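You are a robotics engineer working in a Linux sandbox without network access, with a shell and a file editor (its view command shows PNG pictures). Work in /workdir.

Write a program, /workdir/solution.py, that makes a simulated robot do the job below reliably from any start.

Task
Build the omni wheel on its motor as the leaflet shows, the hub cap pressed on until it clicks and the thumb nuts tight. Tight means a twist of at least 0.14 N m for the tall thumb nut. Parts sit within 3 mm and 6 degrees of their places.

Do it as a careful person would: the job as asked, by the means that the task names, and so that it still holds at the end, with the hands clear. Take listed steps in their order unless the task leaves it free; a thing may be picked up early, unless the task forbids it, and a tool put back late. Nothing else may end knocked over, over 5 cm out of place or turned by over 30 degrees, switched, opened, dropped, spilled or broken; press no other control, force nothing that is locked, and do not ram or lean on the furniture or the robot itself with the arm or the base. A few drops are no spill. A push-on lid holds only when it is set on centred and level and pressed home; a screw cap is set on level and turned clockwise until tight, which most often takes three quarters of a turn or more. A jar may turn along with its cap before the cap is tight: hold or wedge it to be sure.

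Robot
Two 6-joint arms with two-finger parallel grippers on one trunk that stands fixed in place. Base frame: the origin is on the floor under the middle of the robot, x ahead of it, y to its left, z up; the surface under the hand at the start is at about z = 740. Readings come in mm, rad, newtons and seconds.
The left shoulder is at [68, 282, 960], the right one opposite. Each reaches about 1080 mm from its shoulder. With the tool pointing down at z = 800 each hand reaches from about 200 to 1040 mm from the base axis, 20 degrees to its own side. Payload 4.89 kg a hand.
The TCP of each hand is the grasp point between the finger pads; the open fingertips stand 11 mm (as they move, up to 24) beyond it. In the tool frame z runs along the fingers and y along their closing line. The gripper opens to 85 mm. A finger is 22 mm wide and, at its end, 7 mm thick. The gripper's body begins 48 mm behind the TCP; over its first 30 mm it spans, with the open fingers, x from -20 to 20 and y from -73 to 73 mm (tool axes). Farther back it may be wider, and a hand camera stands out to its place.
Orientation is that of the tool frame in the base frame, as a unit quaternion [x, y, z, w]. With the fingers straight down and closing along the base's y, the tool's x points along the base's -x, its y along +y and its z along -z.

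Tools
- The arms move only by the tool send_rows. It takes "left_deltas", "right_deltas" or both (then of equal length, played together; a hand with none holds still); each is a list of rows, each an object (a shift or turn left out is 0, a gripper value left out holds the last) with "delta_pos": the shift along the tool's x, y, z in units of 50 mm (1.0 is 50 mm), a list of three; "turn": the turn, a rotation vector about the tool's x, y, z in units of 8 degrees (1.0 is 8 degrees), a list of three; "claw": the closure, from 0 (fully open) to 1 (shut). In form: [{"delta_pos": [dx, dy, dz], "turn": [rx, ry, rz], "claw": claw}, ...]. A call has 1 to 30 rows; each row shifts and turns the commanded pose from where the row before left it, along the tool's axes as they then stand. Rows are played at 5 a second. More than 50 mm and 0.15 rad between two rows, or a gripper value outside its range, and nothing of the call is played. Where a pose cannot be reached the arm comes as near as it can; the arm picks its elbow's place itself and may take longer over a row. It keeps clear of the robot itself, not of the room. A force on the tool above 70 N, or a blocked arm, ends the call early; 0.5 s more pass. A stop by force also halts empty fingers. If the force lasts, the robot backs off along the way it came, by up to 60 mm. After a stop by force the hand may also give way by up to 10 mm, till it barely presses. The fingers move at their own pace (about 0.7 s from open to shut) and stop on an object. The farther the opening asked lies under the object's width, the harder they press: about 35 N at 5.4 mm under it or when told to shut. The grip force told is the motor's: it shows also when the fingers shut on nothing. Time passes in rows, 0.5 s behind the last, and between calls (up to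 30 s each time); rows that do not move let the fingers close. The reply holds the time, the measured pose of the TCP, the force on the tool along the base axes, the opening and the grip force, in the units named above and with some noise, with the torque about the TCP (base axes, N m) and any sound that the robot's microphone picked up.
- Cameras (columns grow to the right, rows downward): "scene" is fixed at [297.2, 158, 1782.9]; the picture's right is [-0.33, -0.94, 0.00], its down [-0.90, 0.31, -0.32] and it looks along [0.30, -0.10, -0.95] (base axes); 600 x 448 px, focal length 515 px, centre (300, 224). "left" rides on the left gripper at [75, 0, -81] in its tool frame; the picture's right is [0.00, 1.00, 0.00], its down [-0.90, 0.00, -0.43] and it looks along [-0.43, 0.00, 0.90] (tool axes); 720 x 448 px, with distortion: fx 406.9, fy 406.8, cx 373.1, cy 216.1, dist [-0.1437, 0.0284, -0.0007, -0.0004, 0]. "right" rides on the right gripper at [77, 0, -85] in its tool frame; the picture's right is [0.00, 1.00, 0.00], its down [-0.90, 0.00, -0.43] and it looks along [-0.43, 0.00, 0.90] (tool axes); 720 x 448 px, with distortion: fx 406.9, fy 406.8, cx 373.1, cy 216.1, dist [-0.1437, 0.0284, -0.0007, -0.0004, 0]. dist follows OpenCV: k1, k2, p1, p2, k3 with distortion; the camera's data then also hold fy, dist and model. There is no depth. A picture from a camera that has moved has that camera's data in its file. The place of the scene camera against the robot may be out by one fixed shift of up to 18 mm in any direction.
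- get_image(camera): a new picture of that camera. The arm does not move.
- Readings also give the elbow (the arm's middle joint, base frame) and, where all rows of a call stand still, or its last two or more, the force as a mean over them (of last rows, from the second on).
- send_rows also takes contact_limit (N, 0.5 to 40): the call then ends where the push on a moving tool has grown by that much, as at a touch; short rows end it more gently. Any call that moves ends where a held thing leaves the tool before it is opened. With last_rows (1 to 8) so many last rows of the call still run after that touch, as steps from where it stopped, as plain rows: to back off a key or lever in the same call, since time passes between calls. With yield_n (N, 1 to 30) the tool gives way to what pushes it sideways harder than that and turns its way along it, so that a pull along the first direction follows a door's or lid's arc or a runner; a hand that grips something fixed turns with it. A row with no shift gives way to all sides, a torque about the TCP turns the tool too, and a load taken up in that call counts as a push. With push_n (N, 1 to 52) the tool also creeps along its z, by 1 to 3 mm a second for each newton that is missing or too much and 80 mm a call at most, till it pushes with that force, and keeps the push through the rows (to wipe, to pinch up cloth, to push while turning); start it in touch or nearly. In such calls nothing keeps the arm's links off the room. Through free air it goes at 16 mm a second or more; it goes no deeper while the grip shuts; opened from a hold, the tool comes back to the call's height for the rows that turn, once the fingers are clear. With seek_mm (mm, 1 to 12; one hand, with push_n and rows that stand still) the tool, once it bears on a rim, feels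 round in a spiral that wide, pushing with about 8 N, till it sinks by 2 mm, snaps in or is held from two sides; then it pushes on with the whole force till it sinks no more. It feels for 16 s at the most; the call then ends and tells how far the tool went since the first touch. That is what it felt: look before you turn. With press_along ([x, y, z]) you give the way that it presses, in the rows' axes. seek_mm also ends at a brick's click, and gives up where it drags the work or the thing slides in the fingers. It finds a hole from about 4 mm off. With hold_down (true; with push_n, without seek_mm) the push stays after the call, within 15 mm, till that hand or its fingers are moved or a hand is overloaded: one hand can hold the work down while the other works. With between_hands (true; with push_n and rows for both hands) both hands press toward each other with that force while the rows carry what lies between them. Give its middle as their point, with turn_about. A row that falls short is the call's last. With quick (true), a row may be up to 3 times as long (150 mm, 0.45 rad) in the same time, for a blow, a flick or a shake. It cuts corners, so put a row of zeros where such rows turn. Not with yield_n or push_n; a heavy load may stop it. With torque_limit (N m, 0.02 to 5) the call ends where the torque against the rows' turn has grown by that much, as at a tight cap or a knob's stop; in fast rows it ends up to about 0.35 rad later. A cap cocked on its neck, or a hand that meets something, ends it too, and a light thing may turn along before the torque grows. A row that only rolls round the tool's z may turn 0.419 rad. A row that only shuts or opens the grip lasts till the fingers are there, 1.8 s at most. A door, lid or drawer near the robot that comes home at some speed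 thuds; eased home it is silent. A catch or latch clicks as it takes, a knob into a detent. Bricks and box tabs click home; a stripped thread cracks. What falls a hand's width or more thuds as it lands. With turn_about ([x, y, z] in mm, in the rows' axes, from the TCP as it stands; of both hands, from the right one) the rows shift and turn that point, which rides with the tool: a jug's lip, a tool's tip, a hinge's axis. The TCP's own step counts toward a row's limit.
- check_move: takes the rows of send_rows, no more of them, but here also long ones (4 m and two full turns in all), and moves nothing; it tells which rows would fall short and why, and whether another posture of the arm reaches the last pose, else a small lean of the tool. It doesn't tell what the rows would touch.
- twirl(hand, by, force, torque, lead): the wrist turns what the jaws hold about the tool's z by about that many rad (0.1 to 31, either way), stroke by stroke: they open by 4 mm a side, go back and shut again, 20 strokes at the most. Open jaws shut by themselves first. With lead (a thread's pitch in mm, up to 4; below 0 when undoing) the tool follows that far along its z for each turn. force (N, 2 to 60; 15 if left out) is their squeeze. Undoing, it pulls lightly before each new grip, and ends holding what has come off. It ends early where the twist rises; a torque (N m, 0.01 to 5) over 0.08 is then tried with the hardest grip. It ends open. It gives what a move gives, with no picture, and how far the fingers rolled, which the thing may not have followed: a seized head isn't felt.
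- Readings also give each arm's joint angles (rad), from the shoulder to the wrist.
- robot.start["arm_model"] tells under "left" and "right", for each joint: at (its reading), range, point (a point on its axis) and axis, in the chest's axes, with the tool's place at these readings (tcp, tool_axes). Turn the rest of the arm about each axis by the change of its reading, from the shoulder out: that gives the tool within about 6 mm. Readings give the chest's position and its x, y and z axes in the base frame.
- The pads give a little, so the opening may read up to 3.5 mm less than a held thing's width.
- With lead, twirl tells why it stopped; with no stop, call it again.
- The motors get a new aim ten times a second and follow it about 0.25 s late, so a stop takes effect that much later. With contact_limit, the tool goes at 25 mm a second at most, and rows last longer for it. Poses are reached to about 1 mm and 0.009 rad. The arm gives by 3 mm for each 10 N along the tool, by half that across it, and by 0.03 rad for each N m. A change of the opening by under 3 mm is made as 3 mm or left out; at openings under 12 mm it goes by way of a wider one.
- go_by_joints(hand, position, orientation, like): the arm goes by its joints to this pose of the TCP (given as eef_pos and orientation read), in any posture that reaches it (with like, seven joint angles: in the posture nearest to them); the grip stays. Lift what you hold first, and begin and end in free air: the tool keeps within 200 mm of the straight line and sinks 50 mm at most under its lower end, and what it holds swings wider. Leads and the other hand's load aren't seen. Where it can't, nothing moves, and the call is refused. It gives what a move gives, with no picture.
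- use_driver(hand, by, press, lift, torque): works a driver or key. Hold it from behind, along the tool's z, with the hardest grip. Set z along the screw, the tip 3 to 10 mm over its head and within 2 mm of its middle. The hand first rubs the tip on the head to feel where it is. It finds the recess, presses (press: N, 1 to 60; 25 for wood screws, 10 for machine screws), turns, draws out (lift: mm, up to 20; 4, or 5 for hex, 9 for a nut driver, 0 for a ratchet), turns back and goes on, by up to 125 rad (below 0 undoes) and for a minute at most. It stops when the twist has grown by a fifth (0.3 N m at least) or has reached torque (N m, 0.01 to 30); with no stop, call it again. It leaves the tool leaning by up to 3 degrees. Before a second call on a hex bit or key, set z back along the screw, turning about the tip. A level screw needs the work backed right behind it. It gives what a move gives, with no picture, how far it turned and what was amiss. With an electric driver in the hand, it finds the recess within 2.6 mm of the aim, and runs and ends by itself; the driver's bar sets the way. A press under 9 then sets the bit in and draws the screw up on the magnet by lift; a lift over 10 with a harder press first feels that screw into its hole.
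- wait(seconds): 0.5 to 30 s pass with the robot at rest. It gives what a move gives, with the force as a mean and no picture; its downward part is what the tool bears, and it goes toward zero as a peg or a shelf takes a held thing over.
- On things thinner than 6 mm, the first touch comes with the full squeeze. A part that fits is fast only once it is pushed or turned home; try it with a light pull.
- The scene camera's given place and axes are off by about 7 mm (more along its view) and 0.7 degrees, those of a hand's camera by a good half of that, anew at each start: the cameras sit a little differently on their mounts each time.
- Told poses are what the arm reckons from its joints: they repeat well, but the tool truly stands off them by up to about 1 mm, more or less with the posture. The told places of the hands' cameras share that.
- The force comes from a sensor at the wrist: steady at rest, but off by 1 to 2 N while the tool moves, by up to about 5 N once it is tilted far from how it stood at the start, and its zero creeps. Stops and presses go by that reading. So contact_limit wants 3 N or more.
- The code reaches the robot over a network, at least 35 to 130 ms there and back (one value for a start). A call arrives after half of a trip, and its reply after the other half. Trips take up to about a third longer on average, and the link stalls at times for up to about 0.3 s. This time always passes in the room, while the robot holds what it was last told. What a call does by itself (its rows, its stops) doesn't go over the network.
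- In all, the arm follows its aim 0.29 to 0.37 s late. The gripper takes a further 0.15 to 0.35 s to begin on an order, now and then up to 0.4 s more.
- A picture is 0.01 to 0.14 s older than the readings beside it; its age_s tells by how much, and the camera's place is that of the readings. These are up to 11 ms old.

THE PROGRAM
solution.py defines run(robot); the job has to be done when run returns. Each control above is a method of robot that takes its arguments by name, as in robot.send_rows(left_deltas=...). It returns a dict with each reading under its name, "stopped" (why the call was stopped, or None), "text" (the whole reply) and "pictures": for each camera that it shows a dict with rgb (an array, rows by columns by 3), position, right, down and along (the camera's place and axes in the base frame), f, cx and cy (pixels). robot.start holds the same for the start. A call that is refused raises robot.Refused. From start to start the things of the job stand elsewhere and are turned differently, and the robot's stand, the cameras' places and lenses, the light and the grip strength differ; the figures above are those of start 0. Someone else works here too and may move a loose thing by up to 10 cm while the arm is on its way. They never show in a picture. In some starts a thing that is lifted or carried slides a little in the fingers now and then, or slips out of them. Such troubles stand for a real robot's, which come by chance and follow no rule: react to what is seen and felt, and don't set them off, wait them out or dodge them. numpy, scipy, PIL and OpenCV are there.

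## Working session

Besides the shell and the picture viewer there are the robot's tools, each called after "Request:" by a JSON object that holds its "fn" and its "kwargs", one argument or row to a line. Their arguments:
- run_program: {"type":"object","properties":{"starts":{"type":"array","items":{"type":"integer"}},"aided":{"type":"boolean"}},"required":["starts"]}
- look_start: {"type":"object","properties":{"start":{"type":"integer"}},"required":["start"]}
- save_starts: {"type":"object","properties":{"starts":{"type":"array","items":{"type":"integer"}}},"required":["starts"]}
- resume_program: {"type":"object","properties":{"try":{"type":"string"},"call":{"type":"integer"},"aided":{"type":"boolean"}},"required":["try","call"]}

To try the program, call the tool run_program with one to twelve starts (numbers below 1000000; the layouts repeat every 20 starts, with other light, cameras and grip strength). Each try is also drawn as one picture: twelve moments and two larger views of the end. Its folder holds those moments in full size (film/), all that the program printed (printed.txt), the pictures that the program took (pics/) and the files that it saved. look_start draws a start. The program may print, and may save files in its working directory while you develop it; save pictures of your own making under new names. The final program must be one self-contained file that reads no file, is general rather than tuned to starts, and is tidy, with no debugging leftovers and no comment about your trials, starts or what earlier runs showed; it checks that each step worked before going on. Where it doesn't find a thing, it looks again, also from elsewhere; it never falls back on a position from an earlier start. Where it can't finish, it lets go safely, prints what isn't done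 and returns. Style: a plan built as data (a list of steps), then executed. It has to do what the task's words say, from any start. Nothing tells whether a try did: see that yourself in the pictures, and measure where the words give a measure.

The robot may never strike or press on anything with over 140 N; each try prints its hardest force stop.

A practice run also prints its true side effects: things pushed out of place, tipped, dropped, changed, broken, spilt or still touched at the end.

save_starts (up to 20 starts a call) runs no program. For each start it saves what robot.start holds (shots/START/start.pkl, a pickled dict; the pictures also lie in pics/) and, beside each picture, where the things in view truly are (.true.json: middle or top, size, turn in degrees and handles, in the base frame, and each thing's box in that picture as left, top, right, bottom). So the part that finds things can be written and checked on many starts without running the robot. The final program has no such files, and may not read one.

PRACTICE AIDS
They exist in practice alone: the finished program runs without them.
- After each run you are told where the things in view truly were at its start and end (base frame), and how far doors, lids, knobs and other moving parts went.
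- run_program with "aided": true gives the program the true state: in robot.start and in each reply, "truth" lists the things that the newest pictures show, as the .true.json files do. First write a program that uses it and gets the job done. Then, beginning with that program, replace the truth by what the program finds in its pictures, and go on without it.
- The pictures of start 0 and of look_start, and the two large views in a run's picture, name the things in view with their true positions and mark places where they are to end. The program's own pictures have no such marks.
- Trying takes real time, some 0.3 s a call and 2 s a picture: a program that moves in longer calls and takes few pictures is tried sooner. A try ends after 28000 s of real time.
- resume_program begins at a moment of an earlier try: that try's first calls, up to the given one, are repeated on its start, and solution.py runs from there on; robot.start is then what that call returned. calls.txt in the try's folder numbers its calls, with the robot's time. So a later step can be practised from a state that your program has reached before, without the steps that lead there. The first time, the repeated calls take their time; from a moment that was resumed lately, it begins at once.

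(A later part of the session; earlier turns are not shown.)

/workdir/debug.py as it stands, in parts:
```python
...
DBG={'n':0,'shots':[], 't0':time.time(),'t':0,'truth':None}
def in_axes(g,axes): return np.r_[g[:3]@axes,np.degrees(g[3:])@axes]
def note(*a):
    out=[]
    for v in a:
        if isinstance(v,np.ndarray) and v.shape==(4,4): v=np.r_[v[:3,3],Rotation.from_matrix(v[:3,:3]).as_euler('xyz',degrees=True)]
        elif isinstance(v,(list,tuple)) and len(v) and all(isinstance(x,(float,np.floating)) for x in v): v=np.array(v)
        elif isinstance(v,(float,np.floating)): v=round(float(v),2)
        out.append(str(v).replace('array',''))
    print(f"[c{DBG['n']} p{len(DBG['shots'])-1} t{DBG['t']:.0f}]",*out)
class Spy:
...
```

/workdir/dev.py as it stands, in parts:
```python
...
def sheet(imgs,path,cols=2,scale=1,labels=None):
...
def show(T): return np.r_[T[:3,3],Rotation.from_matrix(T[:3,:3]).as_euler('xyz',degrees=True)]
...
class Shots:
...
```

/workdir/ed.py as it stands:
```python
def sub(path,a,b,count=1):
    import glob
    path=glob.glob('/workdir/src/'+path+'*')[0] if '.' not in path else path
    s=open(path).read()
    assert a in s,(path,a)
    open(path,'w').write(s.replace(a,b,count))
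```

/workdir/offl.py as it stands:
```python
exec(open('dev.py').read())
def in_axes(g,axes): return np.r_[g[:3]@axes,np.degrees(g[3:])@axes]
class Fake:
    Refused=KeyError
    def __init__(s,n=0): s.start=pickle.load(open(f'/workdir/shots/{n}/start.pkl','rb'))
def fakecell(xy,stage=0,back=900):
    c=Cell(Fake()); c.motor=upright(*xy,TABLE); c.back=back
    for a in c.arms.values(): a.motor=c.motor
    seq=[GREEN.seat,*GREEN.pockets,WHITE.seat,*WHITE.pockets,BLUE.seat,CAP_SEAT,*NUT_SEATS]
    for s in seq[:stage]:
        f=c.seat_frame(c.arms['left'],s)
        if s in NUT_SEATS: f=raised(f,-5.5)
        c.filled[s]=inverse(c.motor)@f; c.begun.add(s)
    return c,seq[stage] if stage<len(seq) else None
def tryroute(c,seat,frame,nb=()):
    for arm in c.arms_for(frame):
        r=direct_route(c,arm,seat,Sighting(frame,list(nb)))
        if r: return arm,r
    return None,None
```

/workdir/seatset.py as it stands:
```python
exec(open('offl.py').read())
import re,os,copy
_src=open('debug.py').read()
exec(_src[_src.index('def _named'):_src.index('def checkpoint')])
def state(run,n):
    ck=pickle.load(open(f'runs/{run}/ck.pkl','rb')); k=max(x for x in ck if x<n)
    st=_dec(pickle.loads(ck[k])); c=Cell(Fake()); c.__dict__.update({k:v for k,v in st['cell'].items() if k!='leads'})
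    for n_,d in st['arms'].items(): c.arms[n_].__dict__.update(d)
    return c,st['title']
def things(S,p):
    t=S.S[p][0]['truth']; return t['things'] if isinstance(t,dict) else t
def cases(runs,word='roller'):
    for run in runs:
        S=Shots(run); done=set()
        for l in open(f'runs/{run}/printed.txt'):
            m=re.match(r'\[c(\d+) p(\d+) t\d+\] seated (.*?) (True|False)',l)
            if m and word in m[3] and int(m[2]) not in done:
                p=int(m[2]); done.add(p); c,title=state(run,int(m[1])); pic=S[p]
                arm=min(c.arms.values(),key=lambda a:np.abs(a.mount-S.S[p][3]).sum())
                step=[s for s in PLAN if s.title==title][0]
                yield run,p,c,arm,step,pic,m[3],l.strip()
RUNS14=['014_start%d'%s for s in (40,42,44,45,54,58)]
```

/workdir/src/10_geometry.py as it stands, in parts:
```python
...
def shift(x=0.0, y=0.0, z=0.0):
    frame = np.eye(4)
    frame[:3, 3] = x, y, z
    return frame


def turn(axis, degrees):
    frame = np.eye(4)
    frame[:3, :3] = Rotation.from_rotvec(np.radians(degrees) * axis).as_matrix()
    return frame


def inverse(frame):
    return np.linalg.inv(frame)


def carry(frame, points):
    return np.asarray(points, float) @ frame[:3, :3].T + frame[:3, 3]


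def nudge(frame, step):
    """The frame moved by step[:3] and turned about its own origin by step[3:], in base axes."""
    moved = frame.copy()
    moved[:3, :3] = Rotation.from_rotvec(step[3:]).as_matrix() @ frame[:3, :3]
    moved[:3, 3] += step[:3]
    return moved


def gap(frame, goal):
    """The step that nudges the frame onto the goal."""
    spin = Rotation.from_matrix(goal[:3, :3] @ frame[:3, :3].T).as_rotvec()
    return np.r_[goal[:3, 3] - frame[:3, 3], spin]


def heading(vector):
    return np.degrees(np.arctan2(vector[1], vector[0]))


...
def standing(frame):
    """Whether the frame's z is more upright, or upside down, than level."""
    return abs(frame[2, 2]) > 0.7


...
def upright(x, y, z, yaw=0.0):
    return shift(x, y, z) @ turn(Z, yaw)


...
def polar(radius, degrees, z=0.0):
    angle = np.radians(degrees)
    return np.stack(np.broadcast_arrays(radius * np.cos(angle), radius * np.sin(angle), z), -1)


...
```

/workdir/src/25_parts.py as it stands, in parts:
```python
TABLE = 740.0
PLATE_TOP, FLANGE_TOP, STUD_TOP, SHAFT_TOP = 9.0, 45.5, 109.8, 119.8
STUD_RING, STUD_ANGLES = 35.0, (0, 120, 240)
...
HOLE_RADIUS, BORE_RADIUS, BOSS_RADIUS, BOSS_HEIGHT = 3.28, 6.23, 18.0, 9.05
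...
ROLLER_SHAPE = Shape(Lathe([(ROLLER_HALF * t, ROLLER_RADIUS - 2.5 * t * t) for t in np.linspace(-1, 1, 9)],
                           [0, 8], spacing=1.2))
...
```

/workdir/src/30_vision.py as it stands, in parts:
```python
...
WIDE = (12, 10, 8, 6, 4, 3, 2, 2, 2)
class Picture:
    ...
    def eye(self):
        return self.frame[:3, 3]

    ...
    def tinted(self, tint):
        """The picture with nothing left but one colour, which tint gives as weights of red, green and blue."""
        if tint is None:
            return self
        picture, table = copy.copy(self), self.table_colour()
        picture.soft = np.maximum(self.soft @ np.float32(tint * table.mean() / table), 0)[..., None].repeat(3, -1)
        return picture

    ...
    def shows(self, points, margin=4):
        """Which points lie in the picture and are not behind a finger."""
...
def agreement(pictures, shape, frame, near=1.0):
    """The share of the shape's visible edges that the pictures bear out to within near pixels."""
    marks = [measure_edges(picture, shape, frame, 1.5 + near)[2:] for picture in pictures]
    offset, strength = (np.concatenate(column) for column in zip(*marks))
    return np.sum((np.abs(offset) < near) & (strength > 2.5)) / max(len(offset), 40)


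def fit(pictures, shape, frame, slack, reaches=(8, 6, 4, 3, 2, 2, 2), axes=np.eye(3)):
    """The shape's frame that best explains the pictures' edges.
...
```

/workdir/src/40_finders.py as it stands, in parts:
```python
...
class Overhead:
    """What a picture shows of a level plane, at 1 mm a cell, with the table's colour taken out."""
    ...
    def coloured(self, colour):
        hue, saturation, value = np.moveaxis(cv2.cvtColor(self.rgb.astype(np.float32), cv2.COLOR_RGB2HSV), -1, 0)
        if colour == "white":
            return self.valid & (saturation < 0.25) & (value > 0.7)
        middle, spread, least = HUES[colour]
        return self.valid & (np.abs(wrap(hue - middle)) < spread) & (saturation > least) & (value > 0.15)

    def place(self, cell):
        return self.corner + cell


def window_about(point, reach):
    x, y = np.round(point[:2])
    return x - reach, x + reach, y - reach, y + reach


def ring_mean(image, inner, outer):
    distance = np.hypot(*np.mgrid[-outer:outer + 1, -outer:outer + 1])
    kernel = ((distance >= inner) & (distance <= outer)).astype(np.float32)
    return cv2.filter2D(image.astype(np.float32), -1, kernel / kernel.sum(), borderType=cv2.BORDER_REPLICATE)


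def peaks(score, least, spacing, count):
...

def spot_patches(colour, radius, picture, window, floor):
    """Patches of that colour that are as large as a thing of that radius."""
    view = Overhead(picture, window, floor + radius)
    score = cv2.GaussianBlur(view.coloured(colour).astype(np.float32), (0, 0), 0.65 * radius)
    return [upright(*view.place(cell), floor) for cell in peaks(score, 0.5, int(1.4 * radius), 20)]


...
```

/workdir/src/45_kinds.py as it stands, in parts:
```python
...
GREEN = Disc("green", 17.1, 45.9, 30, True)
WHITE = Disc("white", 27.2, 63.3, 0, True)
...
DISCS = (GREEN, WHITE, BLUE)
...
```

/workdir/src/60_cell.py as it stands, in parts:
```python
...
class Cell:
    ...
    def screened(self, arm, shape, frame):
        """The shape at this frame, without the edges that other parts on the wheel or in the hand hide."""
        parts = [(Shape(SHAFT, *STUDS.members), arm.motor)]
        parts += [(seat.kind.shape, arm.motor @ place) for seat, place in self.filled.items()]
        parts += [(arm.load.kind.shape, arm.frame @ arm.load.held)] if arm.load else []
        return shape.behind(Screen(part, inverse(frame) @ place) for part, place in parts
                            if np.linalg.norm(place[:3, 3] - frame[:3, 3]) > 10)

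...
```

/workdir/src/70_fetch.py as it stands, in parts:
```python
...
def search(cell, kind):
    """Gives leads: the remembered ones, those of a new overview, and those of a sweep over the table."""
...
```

View /workdir/runs/015_start56/film.png

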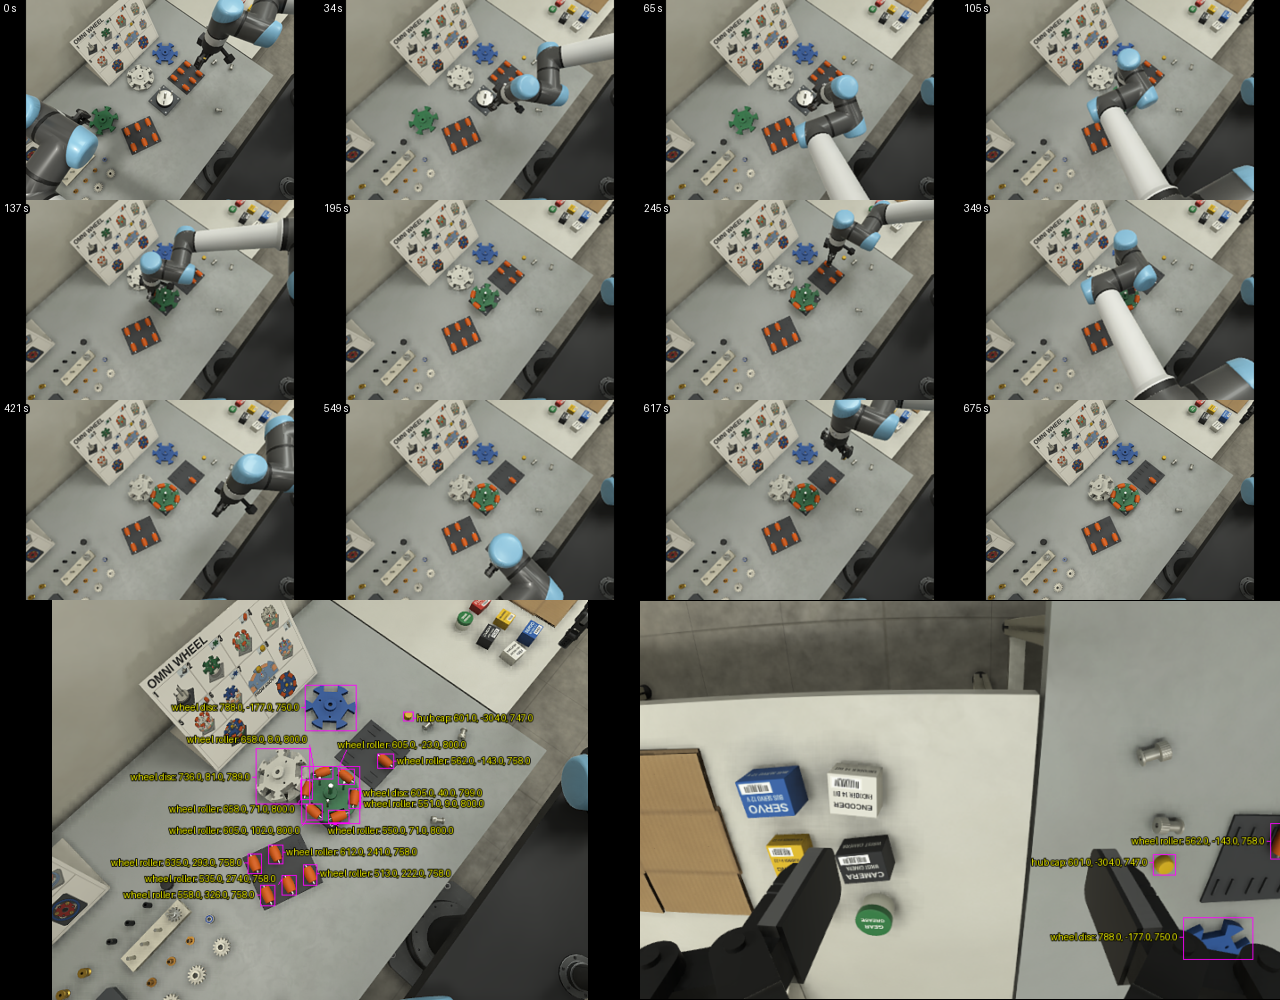

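```bash
cd /workdir && cat > tmp/d5.py <<'E'
exec(open('seatset.py').read())
S=Shots('015_start56')
ps=(39,42,43,57,58,59)
sheet([S[p].rgb for p in ps],'tmp/o.png',cols=2,labels=ps)
print([x for x in things(S,43) if 'disc' in x['name']])
E
python3 tmp/d5.py; awk '/next: lay the white disc/,/next: lay upper roller 1/' runs/015_start53/printed.txt | cut -c1-170 | grep -v "seated roller\|sweep" | head -70
```

```text
[{'name': 'wheel disc', 'centre': [605.0, 40.0, 799.0], 'size': [141.0, 147.0, 26.0], 'yaw': -90.0, 'tilt': 0, 'foot_top_z': [786.0, 812.0]}, {'name': 'wheel disc', 'centre': [736.0, 81.0, 789.0], 'size': [147.0, 147.0, 36.0], 'yaw': 73.0, 'tilt': 27, 'foot_top_z': [726.0, 853.0]}, {'name': 'wheel disc', 'centre': [788.0, -177.0, 750.0], 'size': [147.0, 141.0, 21.0], 'yaw': -81.0, 'tilt': 0, 'foot_top_z': [740.0, 761.0]}]
[c184 p36 t360] == next: lay the white disc
[c189 p38 t372] examine white disc [761.  41. 740.] False [(([768.4,  40.3, 740.1]), 1.0)]
[c189 p38 t372] route 0.92 grasp [768.27  40.34 791.61 179.99   0.14 174.63] place [ 605.62   39.72  855.05 -180.     -0.   -179.95] lean 0.14 0.0
[c193 p38 t380] at grasp [-0.63 -0.12  0.01] [0.4 0.2 0.8]
[c194 p38 t382] gripped 36.0 38.3 [0.1 0.9 3.1]
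[c197 p39 t386] in hand 1.0 [ 0.23 -0.21 -0.25  0.05  0.13  0.05] width 36.0
[c200 p39 t390] settled [ 0.27 -0.32  0.08]
[c201 p39 t396]    >> send_rows stopped in row 30 (left hand): touch
[c201 p39 t396] down [-0.26  0.17  5.82] [ 0.6  0.3 -2. ]
[c203 p40 t399] in hand 1.0 [-0.72 -0.21 -0.03  0.35 -0.89  0.17] width 36.0
[c204 p40 t401] settled [ 0.14 -0.13  0.15]
[c205 p40 t408]    >> send_rows stopped in row 30 (left hand): touch
[c205 p40 t408] down [-0.04  0.07  5.85] [1.1 0.2 0.3]
[c207 p41 t410] in hand 1.0 [ 0.19 -0.14  0.06  0.64  0.12 -0.01] width 36.0
[c211 p41 t415] settled [ 0.33  0.41 -0.18]
[c212 p41 t422]    >> send_rows stopped in row 30 (left hand): touch
[c212 p41 t422] down [-0.63  0.8   5.59] [-0.5 -0.5  0.2]
[c214 p42 t424] in hand 1.0 [-0.24 -0.39  0.05  0.11 -0.09  0.15] width 36.0
[c219 p42 t431] settled [ 0.36  0.44 -0.01]
[c220 p42 t438]    >> send_rows stopped in row 30 (left hand): touch
[c220 p42 t438] down [1.04 0.33 5.93] [ 3.7 -1.7 -0.8]
[c222 p43 t440] in hand 1.0 [ 0.12 -0.22  0.02  0.3   0.39  0.01] width 36.0
[c224 p43 t443] settled [-0.07 -0.31 -0.39]
[c225 p43 t450]    >> send_rows stopped in row 30 (left hand): touch
[c225 p43 t450] down [-0.02 -0.42  5.78] [-0.9 -3.7 -1.1]
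[c227 p44 t452] in hand 1.0 [ 0.16  0.21 -0.02  0.14  0.4  -0.04] width 36.0
[c231 p44 t457] settled [0.03 0.01 0.25]
[c232 p44 t464]    >> send_rows stopped in row 30 (left hand): touch
[c232 p44 t464] down [-0.13  1.21  6.05] [0.3 0.  0.1]
[c234 p45 t467] in hand 1.0 [ 0.18 -0.18  0.38  0.02  0.05 -0.04] width 36.0
[c236 p45 t470] settled [ 0.16 -0.45 -0.26]
[c237 p45 t472]    >> send_rows stopped in row 12 (left hand): touch
[c237 p45 t472] down [-0.86 -0.26 44.74] [ 0.1  0.7 -2.5]
[c239 p46 t474] in hand 1.0 [ 0.1   0.42 -0.24 -0.13  0.23 -0.08] width 36.0
[c243 p46 t479] settled [ 0.06 -0.42  0.  ]
[c244 p46 t486]    >> send_rows stopped in row 30 (left hand): touch
[c244 p46 t486] down [2.05 0.78 5.99] [ 3.  -1.1 -1. ]
lay the white disc: the white disc does not go in
[c245 p46 t488] !! TROUBLE lay the white disc the white disc does not go in
[c248 p46 t496]    >> send_rows stopped in row 14 (left hand): touch
[c253 p47 t504] seated white disc False [ 1.48 -1.22 -2.85] 2.16 0.3
[c255 p48 t506] seated white disc False [ 1.39 -0.8  -0.96] 0.78 0.29
[c259 p50 t512] seated white disc False [ 1.63 -1.06 -2.33] 2.34 0.3
[c261 p51 t514] seated white disc False [ 1.8 -1.  -1. ] 1.01 0.29
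[c263 p52 t518] examine white disc [768.32  39.7  740.11] True [(([767.7,  40.8, 740.3]), 1.0)]
[c263 p52 t518] route 0.91 grasp [767.71  40.77 791.85 179.97   0.01 174.39] place [ 605.62   39.72  855.05 -180.     -0.   -179.95] lean 0.03 0.0
[c267 p52 t527] at grasp [-0.39  0.41 -0.25] [ 0.5  0.5 -0.3]
[c268 p52 t529] gripped 36.0 38.0 [ 0.4 -0.5  0.1]
[c271 p53 t533] in hand 1.0 [-0.   -0.05 -0.19  0.03 -0.11 -0.01] width 36.0
[c272 p53 t535] settled [-0.05 -0.18  0.11]
[c273 p53 t542] down [0.65 0.02 0.19] [ 0.8 -0.2  0.6]
[c278 p54 t550] seated white disc True [ 0.44  0.03 -0.21] 0.08 0.99
[c278 p54 t550] == next: lay upper roller 1
```

View /workdir/tmp/o.png

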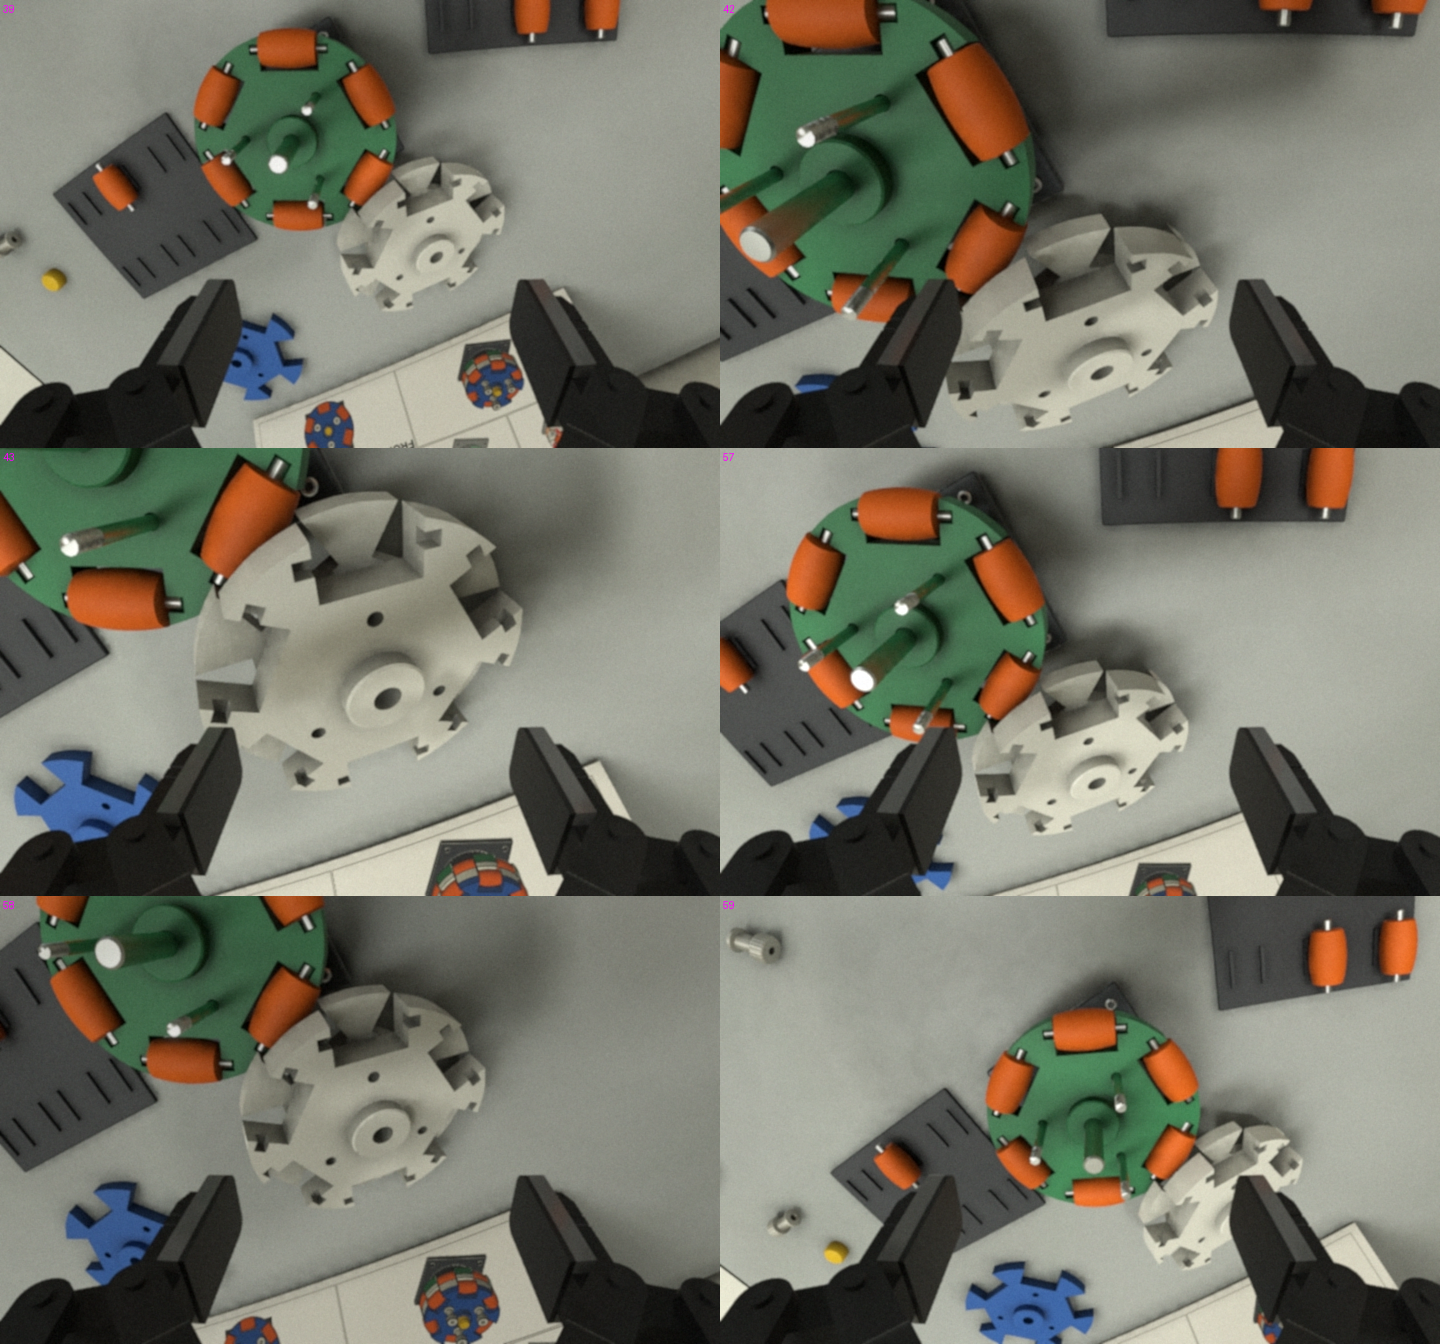

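```bash
cd /workdir && for d in runs/01[1345]_*; do grep -B4 "held thing left" $d/printed.txt | grep "gripped\|held thing\|in hand\|route" | cut -c1-125 | sed "s/^/${d#runs/} /" | sed 's/; the commanded.*//'; done; echo; grep -h "in hand" runs/01[345]*/printed.txt | python3 -c "
import sys,re,numpy as np
for l in sys.stdin:
    v=np.array(re.search(r'in hand \S+ \[(.*?)\]',l)[1].split(),float)
    if np.abs(v[:3]).max()>2 or np.abs(v[[3,5]]).max()>2 or (abs(v[4])>2.5 and abs(abs(v[4])-9)>0.6): print(l.strip()[:120])"
cat > tmp/d6.py <<'E'
exec(open('seatset.py').read())
for run,p,n in (('015_start53',36,186),('015_start53',49,257)):
    S=Shots(run); c,_=state(run,n); pic=S[p]; arm=min(c.arms.values(),key=lambda a:np.abs(a.mount-S.S[p][3]).sum())
    known=arm.motor@c.filled[GREEN.seat]; G=fit([pic],c.screened(arm,GREEN.shape,known),known,(1,1,.3,.1,.1,1),(3,2,2)); print('green',show(inverse(arm.motor)@G))
    for s in GREEN.pockets:
        e=G@s.frame; sh=c.screened(arm,ROLLER_SHAPE,e); f=fit([pic.tinted(X-Z)],sh,e,(2,2,.1,2,2,2),(4,3,2,2)); print(in_axes(gap(e,f),e[:3,:3]))
E
python3 tmp/d6.py
```

```text
013_start23 [c165 p34 t328] route 35.06 grasp [ 554.5  -281.59  766.59 -180.    -42.67 -176.11] place [ 574.54  139.76  883.61  180.     
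013_start23 [c171 p34 t340] gripped 20.7 32.7 [-0.2  0.3  0.6]
013_start23 [c173 p34 t342]    >> send_rows stopped in row 3 (right hand): the held thing left the tool
013_start26 [c29 p12 t77] route 0.53 grasp [ 783.29  341.84  781.43  179.96    0.02 -179.03] place [ 654.4    90.55  827.32  180.     -0.
013_start26 [c35 p12 t86] gripped 36.0 28.9 [0.9 0.4 1.2]
013_start26 [c36 p12 t88]    >> send_rows stopped in row 3 (left hand): the held thing left the tool
013_start28 [c86 p21 t181] route 1.38 grasp [738.11 -19.41 791.5  179.96   0.   173.37] place [555.33 -10.35 854.81 180.    -0.   180.  ]
013_start28 [c93 p21 t193] gripped 36.0 40.5 [-0.8  1.2  0.6]
013_start28 [c95 p21 t196]    >> send_rows stopped in row 3 (right hand): the held thing left the tool
014_start42 [c264 p55 t548] in hand 0.7 [ 0.22  0.21 -0.08  0.01 -9.04 -0.04] width 38.0
014_start42 [c267 p55 t554]    >> send_rows stopped in row 11 (left hand): the held thing left the tool
014_start44 [c29 p12 t84] route 0.64 grasp [771.88 294.55 781.42 179.97  -0.02 175.57] place [ 704.62   40.41  827.29  180.     -0.   -17
014_start44 [c34 p12 t93] gripped 35.9 21.0 [-0.1  0.3  0. ]
014_start44 [c35 p12 t94]    >> send_rows stopped in row 3 (left hand): the held thing left the tool
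014_start44 [c177 p33 t363] route 3.25 grasp [ 684.58 -150.62  783.84  179.94    0.   -107.23] place [705.41 -20.75 825.41 179.99  -0.   
014_start44 [c182 p33 t374] gripped 38.0 21.2 [-1.  -0.2  0.7]
014_start44 [c183 p33 t375]    >> send_rows stopped in row 3 (right hand): the held thing left the tool
014_start58 [c241 p44 t464] route 3.06 grasp [ 510.95  258.29  783.85  179.88    0.   -105.29] place [ 524.81  143.14  852.76 -179.98    
014_start58 [c246 p44 t476] gripped 38.1 28.9 [-0.2  0.5  0.2]
014_start58 [c248 p44 t479]    >> send_rows stopped in row 9 (left hand): the held thing left the tool
015_start53 [c392 p71 t753] route 4.22 grasp [ 584.47  273.65  783.85  179.83    0.   -102.07] place [ 575.08  -13.97  853.04 -179.92    
015_start53 [c399 p71 t767] gripped 37.9 37.2 [0.1 0.5 2.6]
015_start53 [c401 p71 t771]    >> send_rows stopped in row 9 (left hand): the held thing left the tool
015_start56 [c34 p12 t88] gripped 36.0 42.7 [0.7 0.7 0.6]
015_start56 [c37 p13 t93] in hand 0.95 [-0.08  0.13  0.16  0.01 -0.16 -0.07] width 36.0
015_start56 [c46 p13 t105]    >> send_rows stopped in row 9 (left hand): the held thing left the tool
015_start56 [c184 p38 t370] route 1.03 grasp [ 770.66   95.35  791.51 -179.97    0.06  170.03] place [ 605.61   39.71  854.84 -180.     -
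015_start56 [c189 p38 t380] gripped 36.0 42.5 [-0.7  0.3  1.5]
015_start56 [c191 p38 t383]    >> send_rows stopped in row 8 (left hand): the held thing left the tool

green [ 0.43  0.06 45.86 -0.01 -0.04  0.43]
[ 0.    0.44  0.32 -0.28 -0.58  0.  ]
[ 0.    0.42  0.13  0.06 -0.67 -0.  ]
[0. 0. 0. 0. 0. 0.]
[0.   0.2  0.09 0.01 1.17 0.  ]
[0.   0.35 0.16 0.4  0.31 0.  ]
[ 0.01 -0.61 -0.32 -0.12 -0.13  0.  ]
green [-0.14 -0.19 45.81  0.02 -0.05  0.93]
[ 0.    0.31 -0.59 -0.03 -0.54  0.  ]
[ 0.    0.49 -0.57  0.16 -0.05  0.  ]
[-0.   -0.25 -0.32 -0.26  0.18 -0.  ]
[ 0.   -0.37 -0.47  0.34 -0.13  0.  ]
[ 0.    0.15  0.45  0.55 -0.38  0.  ]
[-0.   -0.32 -0.67 -0.13 -0.44  0.  ]Traceback (most recent call last):
  File "<string>", line 5, in <module>
    if np.abs(v[:3]).max()>2 or np.abs(v[[3,5]]).max()>2 or (abs(v[4])>2.5 and abs(abs(v[4])-9)>0.6): print(l.strip()[:120])
                                       ~^^^^^^^
IndexError: index 3 is out of bounds for axis 0 with size 2
```

```bash
cd /workdir && python3 - <<'E'
from ed import sub
sub('debug.py','''    print(f"[c{DBG['n']} p{len(DBG['shots'])-1} t{DBG['t']:.0f}]",*out)''','''    head=f"[c{DBG['n']} p{len(DBG['shots'])-1} t{DBG['t']:.0f}]"
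    with open('log.txt','a') as f: print(head,*out,file=f)
    if out and out[0] in ('GAVE UP','ALL DONE'): print(head,*out)''')
sub('seatset.py','''open(f'runs/{run}/printed.txt')''','''log(run)''')
sub('seatset.py','''def things(S,p):''','''def log(run): return open(f'runs/{run}/log.txt' if os.path.exists(f'runs/{run}/log.txt') else f'runs/{run}/printed.txt')
def things(S,p):''')
sub('40','''def spot_patches(''','''def spot_tilted_disc(colour, thickness, picture, window):
    """Frames, at any height and tilt, that put a disc's three holes and its bore on dark dots."""
    view = Overhead(picture, window, TABLE + 55)
    darkness = (ring_mean(np.log(view.grey), 6, 10) - ring_mean(np.log(view.grey), 0, 2)) * view.valid
    cells = peaks(darkness * (ring_mean(view.coloured(colour), 7, 12) > 0.6), 0.1, 6, 30)
    dots = view.place(np.reshape(cells, (-1, 2))) - picture.eye[:2]
    model = np.array([*polar(STUD_RING, STUD_ANGLES, thickness), (thickness + BOSS_HEIGHT) * Z])
    height, found = picture.eye[2] - TABLE - 55, []
    for trio in itertools.combinations(range(len(dots)), 3):
        middle = dots[list(trio)].mean(0)
        distances = np.linalg.norm(dots - middle, axis=1)
        if distances.min() > 14 or not all(18 < distances[index] < 55 for index in trio):
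            continue
        seen = dots[sorted(trio, key=lambda index: heading(dots[index] - middle)) + [distances.argmin()]]
        _, spin, origin = cv2.solvePnP(model, seen * (1, -1) / height, np.eye(3), None, flags=cv2.SOLVEPNP_SQPNP)
        frame = shift(*picture.eye) @ turn(X, 180) @ nudge(np.eye(4), np.r_[origin, spin].ravel())
        rays = carry(frame, model) - picture.eye
        if standing(frame) and TABLE - 20 < frame[2, 3] < TABLE + SHAFT_TOP + 20:
            found.append((np.abs(rays[:, :2] * height / -rays[:, 2:] - seen).max(), frame))
    return [frame for miss, frame in sorted(found, key=lambda entry: entry[0])[:8] if miss < 3]


def spot_patches(''')
E
cat > tmp/d7.py <<'E'
exec(open('seatset.py').read())
S=Shots('015_start56')
for p in list(range(39,60)):
    pic=S[p]
    if pic.tool is None: continue
    t=time.time(); fs=spot_tilted_disc('white',WHITE.face,pic,window_about(np.array([700,70.]),140)); t=time.time()-t
    gs=[fit([pic],WHITE.shape,f,(9,9,9,12,12,12),WIDE) for f in fs]
    if fs:
        k=np.argmax([agreement([pic],WHITE.shape,g) for g in gs]); print(p,round(t,2),len(fs),k,show(fs[k]),show(gs[k]),round(agreement([pic],WHITE.shape,gs[k]),2))
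    else: print(p,round(t,2),pic.shows(np.array([[740,82,800.]])))
for run in RUNS14:
    S=Shots(run)
    for l in log(run):
        m=re.match(r'\[c(\d+) p(\d+) t\d+\] examine (\w+) disc \[(.*?)\]',l)
        if m:
            pic=S[int(m[2])]; d=[d for d in DISCS if m[3] in d.name][0]; pt=np.array(m[4].split(),float)
            fs=spot_tilted_disc(m[3],d.face,pic,window_about(pt,140)); gs=[fit([pic],d.shape,f,(9,9,9,12,12,12),WIDE) for f in fs]
            if fs: k=np.argmax([agreement([pic],d.shape,g) for g in gs]); print(m[3],len(fs),k,show(fs[k])[2:5],show(gs[k])[2:5],round(agreement([pic],d.shape,gs[k]),2))
            else: print(run,m[2],m[3],'none')
E
python3 tmp/d7.py
```

```text
39 0.14 8 4 [ 696.04  125.66  819.53  -41.35   19.29 -138.05] [ 690.47  124.44  828.52  -42.45   15.33 -139.32] 0.29
40 0.03 [False]
42 0.1 8 4 [ 743.38   91.57  763.23   19.3     1.25 -133.16] [ 744.77   94.98  760.29   11.93    8.41 -128.56] 0.31
43 0.1 8 0 [730.2   75.72 771.87 -25.34  -7.8  -77.76] [729.78  76.93 772.98 -25.6   -8.84 -77.77] 0.96
44 0.02 [False]
45 0.02 [False]
46 0.02 [False]
47 0.13 8 1 [ 704.28   85.11  789.64  -11.96  -15.6  -149.75] [ 705.68   88.5   783.6   -14.43  -18.43 -147.07] 0.32
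48 0.02 [False]
49 0.02 [False]
50 0.04 1 0 [ 684.77  118.63  764.67  -42.07   -7.34 -118.56] [ 683.    130.87  781.58  -42.26   -3.01 -116.67] 0.4
51 0.1 8 2 [729.    80.11 769.19 -22.55  -3.01 -80.48] [729.85  77.17 773.46 -25.45  -9.   -77.67] 0.97
52 0.02 [False]
53 0.1 8 1 [ 702.88   99.42  765.71  -17.81    0.43 -123.73] [ 711.47   88.1   744.06  -14.98    2.44 -122.44] 0.34
54 0.02 [False]
55 0.02 [False]
57 0.11 8 0 [ 739.53  103.65  776.38   17.     17.73 -125.98] [ 739.32  104.62  779.06   20.49   21.34 -124.95] 0.31
58 0.14 8 6 [747.08  79.31 765.41  -0.01  -3.53 -81.07] [734.77  80.99 773.6  -15.08  -3.04 -79.66] 0.26
59 0.06 7 0 [ 726.91   45.1   723.47    1.65  -25.22 -169.36] [ 736.7    40.7   710.63    1.9   -27.51 -168.02] 0.38
green 8 1 [735.58   4.37  -2.55] [739.85  -0.07  -0.02] 0.98
white 8 0 [737.65   2.05  -1.16] [740.1   -0.01  -0.  ] 0.99
blue 8 3 [736.7    4.24  -2.31] [739.91  -0.01   0.05] 0.99
blue 8 3 [740.13   1.59   1.41] [739.91  -0.02   0.08] 1.0
blue 8 2 [737.02  -0.25   3.52] [739.74   0.01   0.07] 0.99
green 8 6 [735.94   4.53  -1.18] [739.65  -0.05  -0.05] 0.98
white 8 2 [735.16   6.12  -2.04] [739.38  -0.07  -0.05] 0.99
green 8 5 [736.48   1.06   3.65] [739.96  -0.02   0.02] 0.99
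green 8 4 [740.44  -2.3    5.04] [739.64  -0.03   0.03] 0.99
green 8 7 [733.81   3.79  -2.09] [739.7    0.01  -0.02] 0.99
green 8 2 [738.22   0.61   4.75] [739.96   0.02  -0.  ] 0.99
white 8 5 [735.78   4.74  -0.37] [739.66  -0.03   0.04] 1.0
blue 8 5 [739.66   1.18   3.94] [739.81   0.07   0.12] 0.99
green 8 5 [737.68   3.52   1.13] [739.52   0.    -0.04] 0.99
white 8 5 [736.13   4.05   0.07] [739.7    0.05   0.  ] 1.0
green 8 0 [723.25   7.57 -10.54] [721.51   9.33 -13.32] 0.23
white 8 1 [735.     7.62  -4.05] [739.92   0.03  -0.01] 1.0
blue 8 3 [733.86   5.01  -3.07] [739.93  -0.01   0.08] 0.99
green 8 0 [739.52   0.71   1.04] [739.74   0.04   0.03] 1.0
white 8 1 [738.52   3.67  -1.17] [740.01   0.02  -0.02] 1.0
```

```bash
cd /workdir && cat > tmp/d8.py <<'E'
exec(open('seatset.py').read())
S=Shots('015_start56')
T=upright(729.8,77,773.2)@shift(); T[:3,:3]=Rotation.from_euler('xyz',[-25.5,-8.9,-77.7],degrees=True).as_matrix()
ims=[]
for p in (39,42,43,47,53,57,58,51):
    pic=S[p]; window=window_about(np.array([700,70.]),140)
    view = Overhead(pic, window, TABLE + 55); L=np.log(view.grey)
    darkness = (ring_mean(L, 6, 10) - ring_mean(L, 0, 2)) * view.valid
    ang=np.arange(0,360,30); sm=ring_mean(L,0,1)
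    around=np.min([ndimage.shift(sm,polar(7.0,a)[:2],order=1,mode='nearest') for a in ang],axis=0)
    big=np.min([ndimage.shift(sm,polar(10.5,a)[:2],order=1,mode='nearest') for a in ang],axis=0)
    d2=(np.maximum(around,big)-ring_mean(L,0,2))*view.valid
    model = carry(T,np.array([*polar(STUD_RING, STUD_ANGLES, WHITE.face), (WHITE.face + BOSS_HEIGHT) * Z]))
    rays=model-pic.eye; tr=pic.eye[:2]+rays[:,:2]*(pic.eye[2]-TABLE-55)/-rays[:,2:]-view.corner
    out=[]
    for d in (darkness,d2):
        cells=np.array(peaks(d * (ring_mean(view.coloured('white'), 7, 12) > 0.6), 0.05, 6, 60))
        D=np.linalg.norm(cells[None]-tr[:,None],axis=-1); out+=[len(cells),D.argmin(1),D.min(1).round(1)]
    print(p,*out,np.round([d2[tuple(cells[k])] for k in D.argmin(1)],2))
    im=np.clip(view.rgb*150,0,255).astype(np.uint8).copy()
    for c in cells[:12]: cv2.circle(im,(int(c[1]),int(c[0])),6,(255,0,255),1)
    ims.append(im)
sheet(ims,'tmp/o.png',cols=4,scale=1.3)
E
python3 tmp/d8.py
```

```text
39 53 [ 7 16  5  2] [0.4 1.  0.1 2.8] 24 [4 6 3 2] [0.4 1.  0.1 2.8] [0.63 0.38 0.67 0.99]
42 28 [16 13  0  3] [3.1 0.7 0.5 2.5] 17 [8 5 0 1] [3.1 0.7 0.5 2.5] [0.23 0.34 1.18 1.1 ]
43 40 [1 8 0 2] [0.8 1.1 1.4 3. ] 18 [1 5 0 2] [0.8 1.1 1.4 3. ] [1.41 0.9  1.41 1.35]
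47 44 [9 1 3 1] [ 1.1 12.8  0.8  1.6] 16 [4 0 2 0] [ 1.1 13.5  0.8  2.1] [0.48 0.76 0.64 0.76]
53 33 [ 6 13  1  0] [ 0.3 22.3  0.2  1.7] 11 [2 8 1 0] [ 0.3 19.2  0.2  1.7] [0.78 0.17 1.06 1.33]
57 39 [ 5 14  4  1] [0.3 0.4 0.1 2.2] 19 [4 5 2 0] [0.3 0.6 0.1 2.2] [0.69 0.4  0.83 1.09]
58 37 [2 8 6 0] [0.4 0.5 0.2 3. ] 22 [1 6 2 0] [0.4 0.5 0.2 2.4] [1.3  0.72 1.01 1.65]
51 44 [12  9  5  7] [0.5 0.3 0.3 1.6] 35 [10  8  6  3] [0.5 0.3 0.3 1.6] [0.82 1.06 1.29 1.34]
```

View /workdir/tmp/o.png

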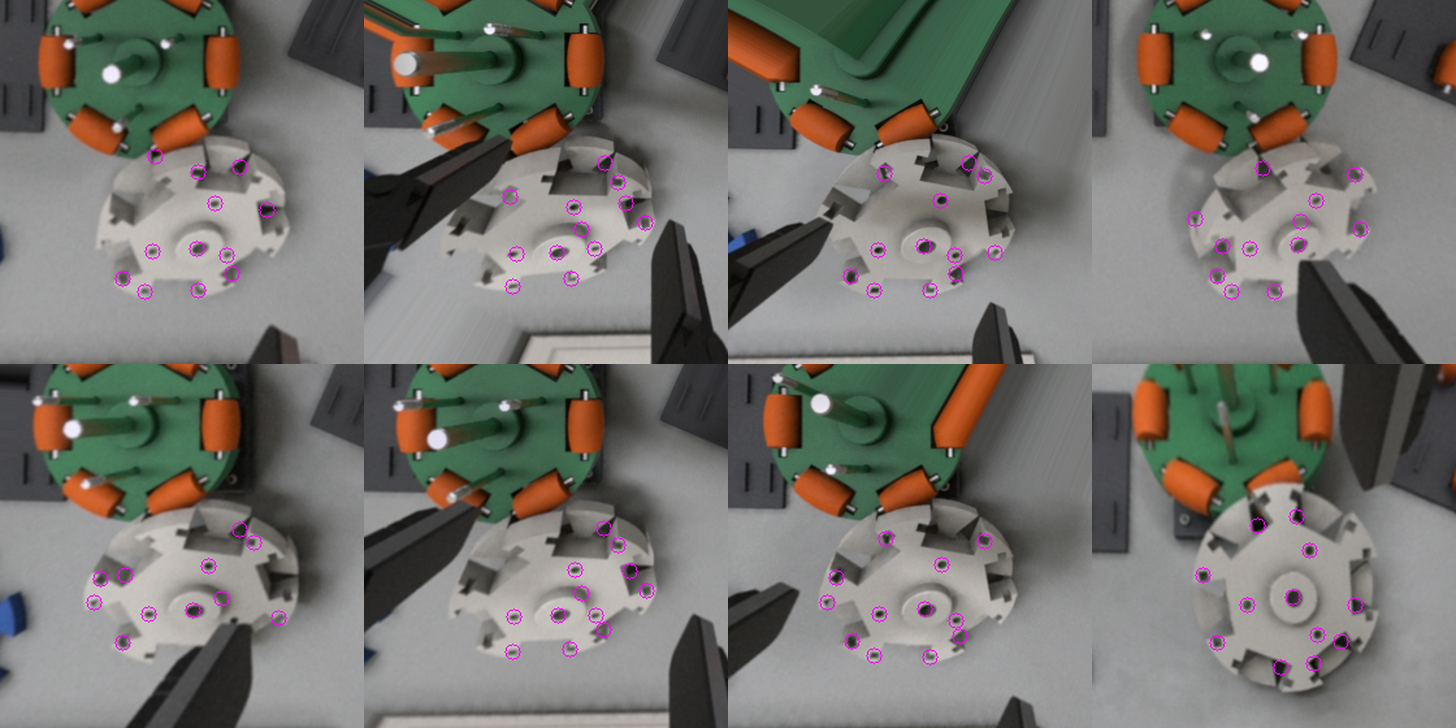

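```bash
cd /workdir && python3 - <<'E'
from ed import sub
import re
s=open('src/40_finders.py').read()
a=s.index('def spot_tilted_disc'); b=s.index('def spot_patches')
s=s[:a]+'''def spot_tilted_disc(colour, thickness, picture, window):
    """Frames, at any height and tilt, that put a disc's three holes and its bore on dark dots."""
    view, height = Overhead(picture, window, TABLE + 55), picture.eye[2] - TABLE - 55
    tone, circle = ring_mean(np.log(view.grey), 0, 2), np.abs(np.hypot(*np.mgrid[-9:10, -9:10]) - 8.5) < 0.6
    darkness = (ndimage.minimum_filter(tone, footprint=circle) - tone) * view.valid
    cells = peaks(darkness * (ring_mean(view.coloured(colour), 7, 12) > 0.6), 0.08, 6, 16)
    rays = (view.place(np.reshape(cells, (-1, 2))) - picture.eye[:2]) * (1, -1) / height
    holes, found = polar(STUD_RING, STUD_ANGLES, thickness), []
    for trio in itertools.combinations(rays, 3):
        trio = np.array(sorted(trio, key=lambda ray: -heading(ray - np.mean(trio, axis=0))))
        for spin, origin in zip(*cv2.solveP3P(holes, trio, np.eye(3), None, cv2.SOLVEPNP_P3P)[1:]):
            seen = nudge(np.eye(4), np.nan_to_num(np.r_[origin, spin].ravel()))
            bore, frame = carry(seen, (thickness + BOSS_HEIGHT) * Z), shift(*picture.eye) @ turn(X, 180) @ seen
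            if (standing(frame) and -20 < frame[2, 3] - TABLE < SHAFT_TOP + 20
                    and np.linalg.norm(rays * bore[2] - bore[:2], axis=1).min() < 5):
                found.append(frame)
    return found


'''+s[b:]
open('src/40_finders.py','w').write(s)
E
cat > tmp/d7.py <<'E'
exec(open('seatset.py').read())
def go(d,pic,win):
    t=time.time(); fs=spot_tilted_disc(d.name.split()[0],d.face,pic,win); n=len(fs)
    fs=sorted(fs,key=lambda f:-agreement([pic],d.shape,f,3))[:5]
    gs=[fit([pic],d.shape,f,(9,9,9,12,12,12),WIDE) for f in fs]; t=time.time()-t
    if not fs: return round(t,2),'none'
    k=np.argmax([agreement([pic],d.shape,g) for g in gs]); return round(t,2),n,k,show(fs[k])[2:5],show(gs[k])[2:5],round(agreement([pic],d.shape,gs[k]),2)
S=Shots('015_start56')
for p in (39,42,43,47,50,51,53,57,58,59): print(p,*go(WHITE,S[p],window_about(np.array([700,70.]),140)))
for run in RUNS14:
    S=Shots(run)
    for l in log(run):
        m=re.match(r'\[c(\d+) p(\d+) t\d+\] examine (\w+) disc \[(.*?)\]',l)
        if m:
            pic=S[int(m[2])]; d=[d for d in DISCS if m[3] in d.name][0]; pt=np.array(m[4].split(),float)
            print(m[3],*go(d,pic,window_about(pt,140)))
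E
python3 tmp/d7.py
```

```text
39 0.37 20 0 [770.39 -26.48  -8.78] [773.74 -25.58  -8.91] 0.97
42 0.12 2 1 [797.54 -28.98  -5.47] [798.47 -28.23  -7.1 ] 0.23
43 0.36 27 0 [772.52 -26.98  -8.78] [772.98 -25.6   -8.84] 0.96
47 0.19 3 0 [774.12 -35.72 -17.05] [773.96 -30.34 -11.12] 0.48
50 0.03 none
51 0.28 4 0 [776.81 -26.2  -13.74] [773.5  -25.46  -9.07] 0.97
53 0.12 2 1 [750.93 -25.62 -26.02] [744.   -27.73 -28.94] 0.3
57 0.33 23 0 [768.62 -25.1   -9.95] [772.97 -25.47  -8.94] 0.99
58 0.42 37 0 [773.04 -25.28  -9.14] [773.09 -25.56  -8.9 ] 0.95
59 0.03 none
green 0.29 9 0 [736.55   3.34  -3.29] [739.85  -0.07  -0.02] 0.97
white 0.47 50 0 [739.55  -0.1   -0.48] [740.11  -0.01  -0.  ] 0.99
blue 0.31 16 0 [739.58   0.59  -1.33] [739.91  -0.01   0.05] 0.99
blue 0.28 12 0 [744.8    0.5   -1.86] [739.92  -0.02   0.07] 1.0
blue 0.32 16 0 [738.98  -1.84   1.8 ] [739.74   0.01   0.07] 0.99
green 0.28 8 0 [741.02  -1.1    1.86] [739.66  -0.06  -0.05] 0.98
white 0.44 30 0 [739.65   0.42   1.58] [739.38  -0.07  -0.05] 0.99
green 0.31 10 0 [738.26  -0.56   2.24] [739.96  -0.02   0.02] 0.99
green 0.3 10 1 [794.93 -11.24  30.67] [784.35  -8.48  26.82] 0.22
green 0.3 15 0 [737.14   1.6   -1.81] [739.71   0.    -0.02] 0.99
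green 0.31 11 0 [741.92   0.49  -0.45] [739.97   0.02  -0.  ] 0.99
white 0.46 44 0 [737.71   2.69  -1.83] [739.66  -0.03   0.03] 1.0
blue 0.31 16 0 [742.54  -0.61   1.15] [739.81   0.06   0.11] 0.99
green 0.29 10 0 [741.4   -1.36   3.22] [739.53  -0.    -0.03] 0.99
white 0.42 34 0 [738.35   1.43  -0.44] [739.7    0.05   0.  ] 1.0
green 0.32 19 0 [742.3   -1.76   0.8 ] [739.97   0.01   0.02] 0.99
white 0.4 32 0 [738.35   2.02  -1.01] [739.92   0.03  -0.01] 1.0
blue 0.29 12 0 [737.99  -0.11  -1.44] [739.94  -0.02   0.08] 0.99
green 0.29 10 0 [740.66  -0.24   0.08] [739.74   0.04   0.03] 1.0
white 0.41 31 0 [737.65   3.85  -2.67] [740.01   0.02  -0.02] 1.0
```

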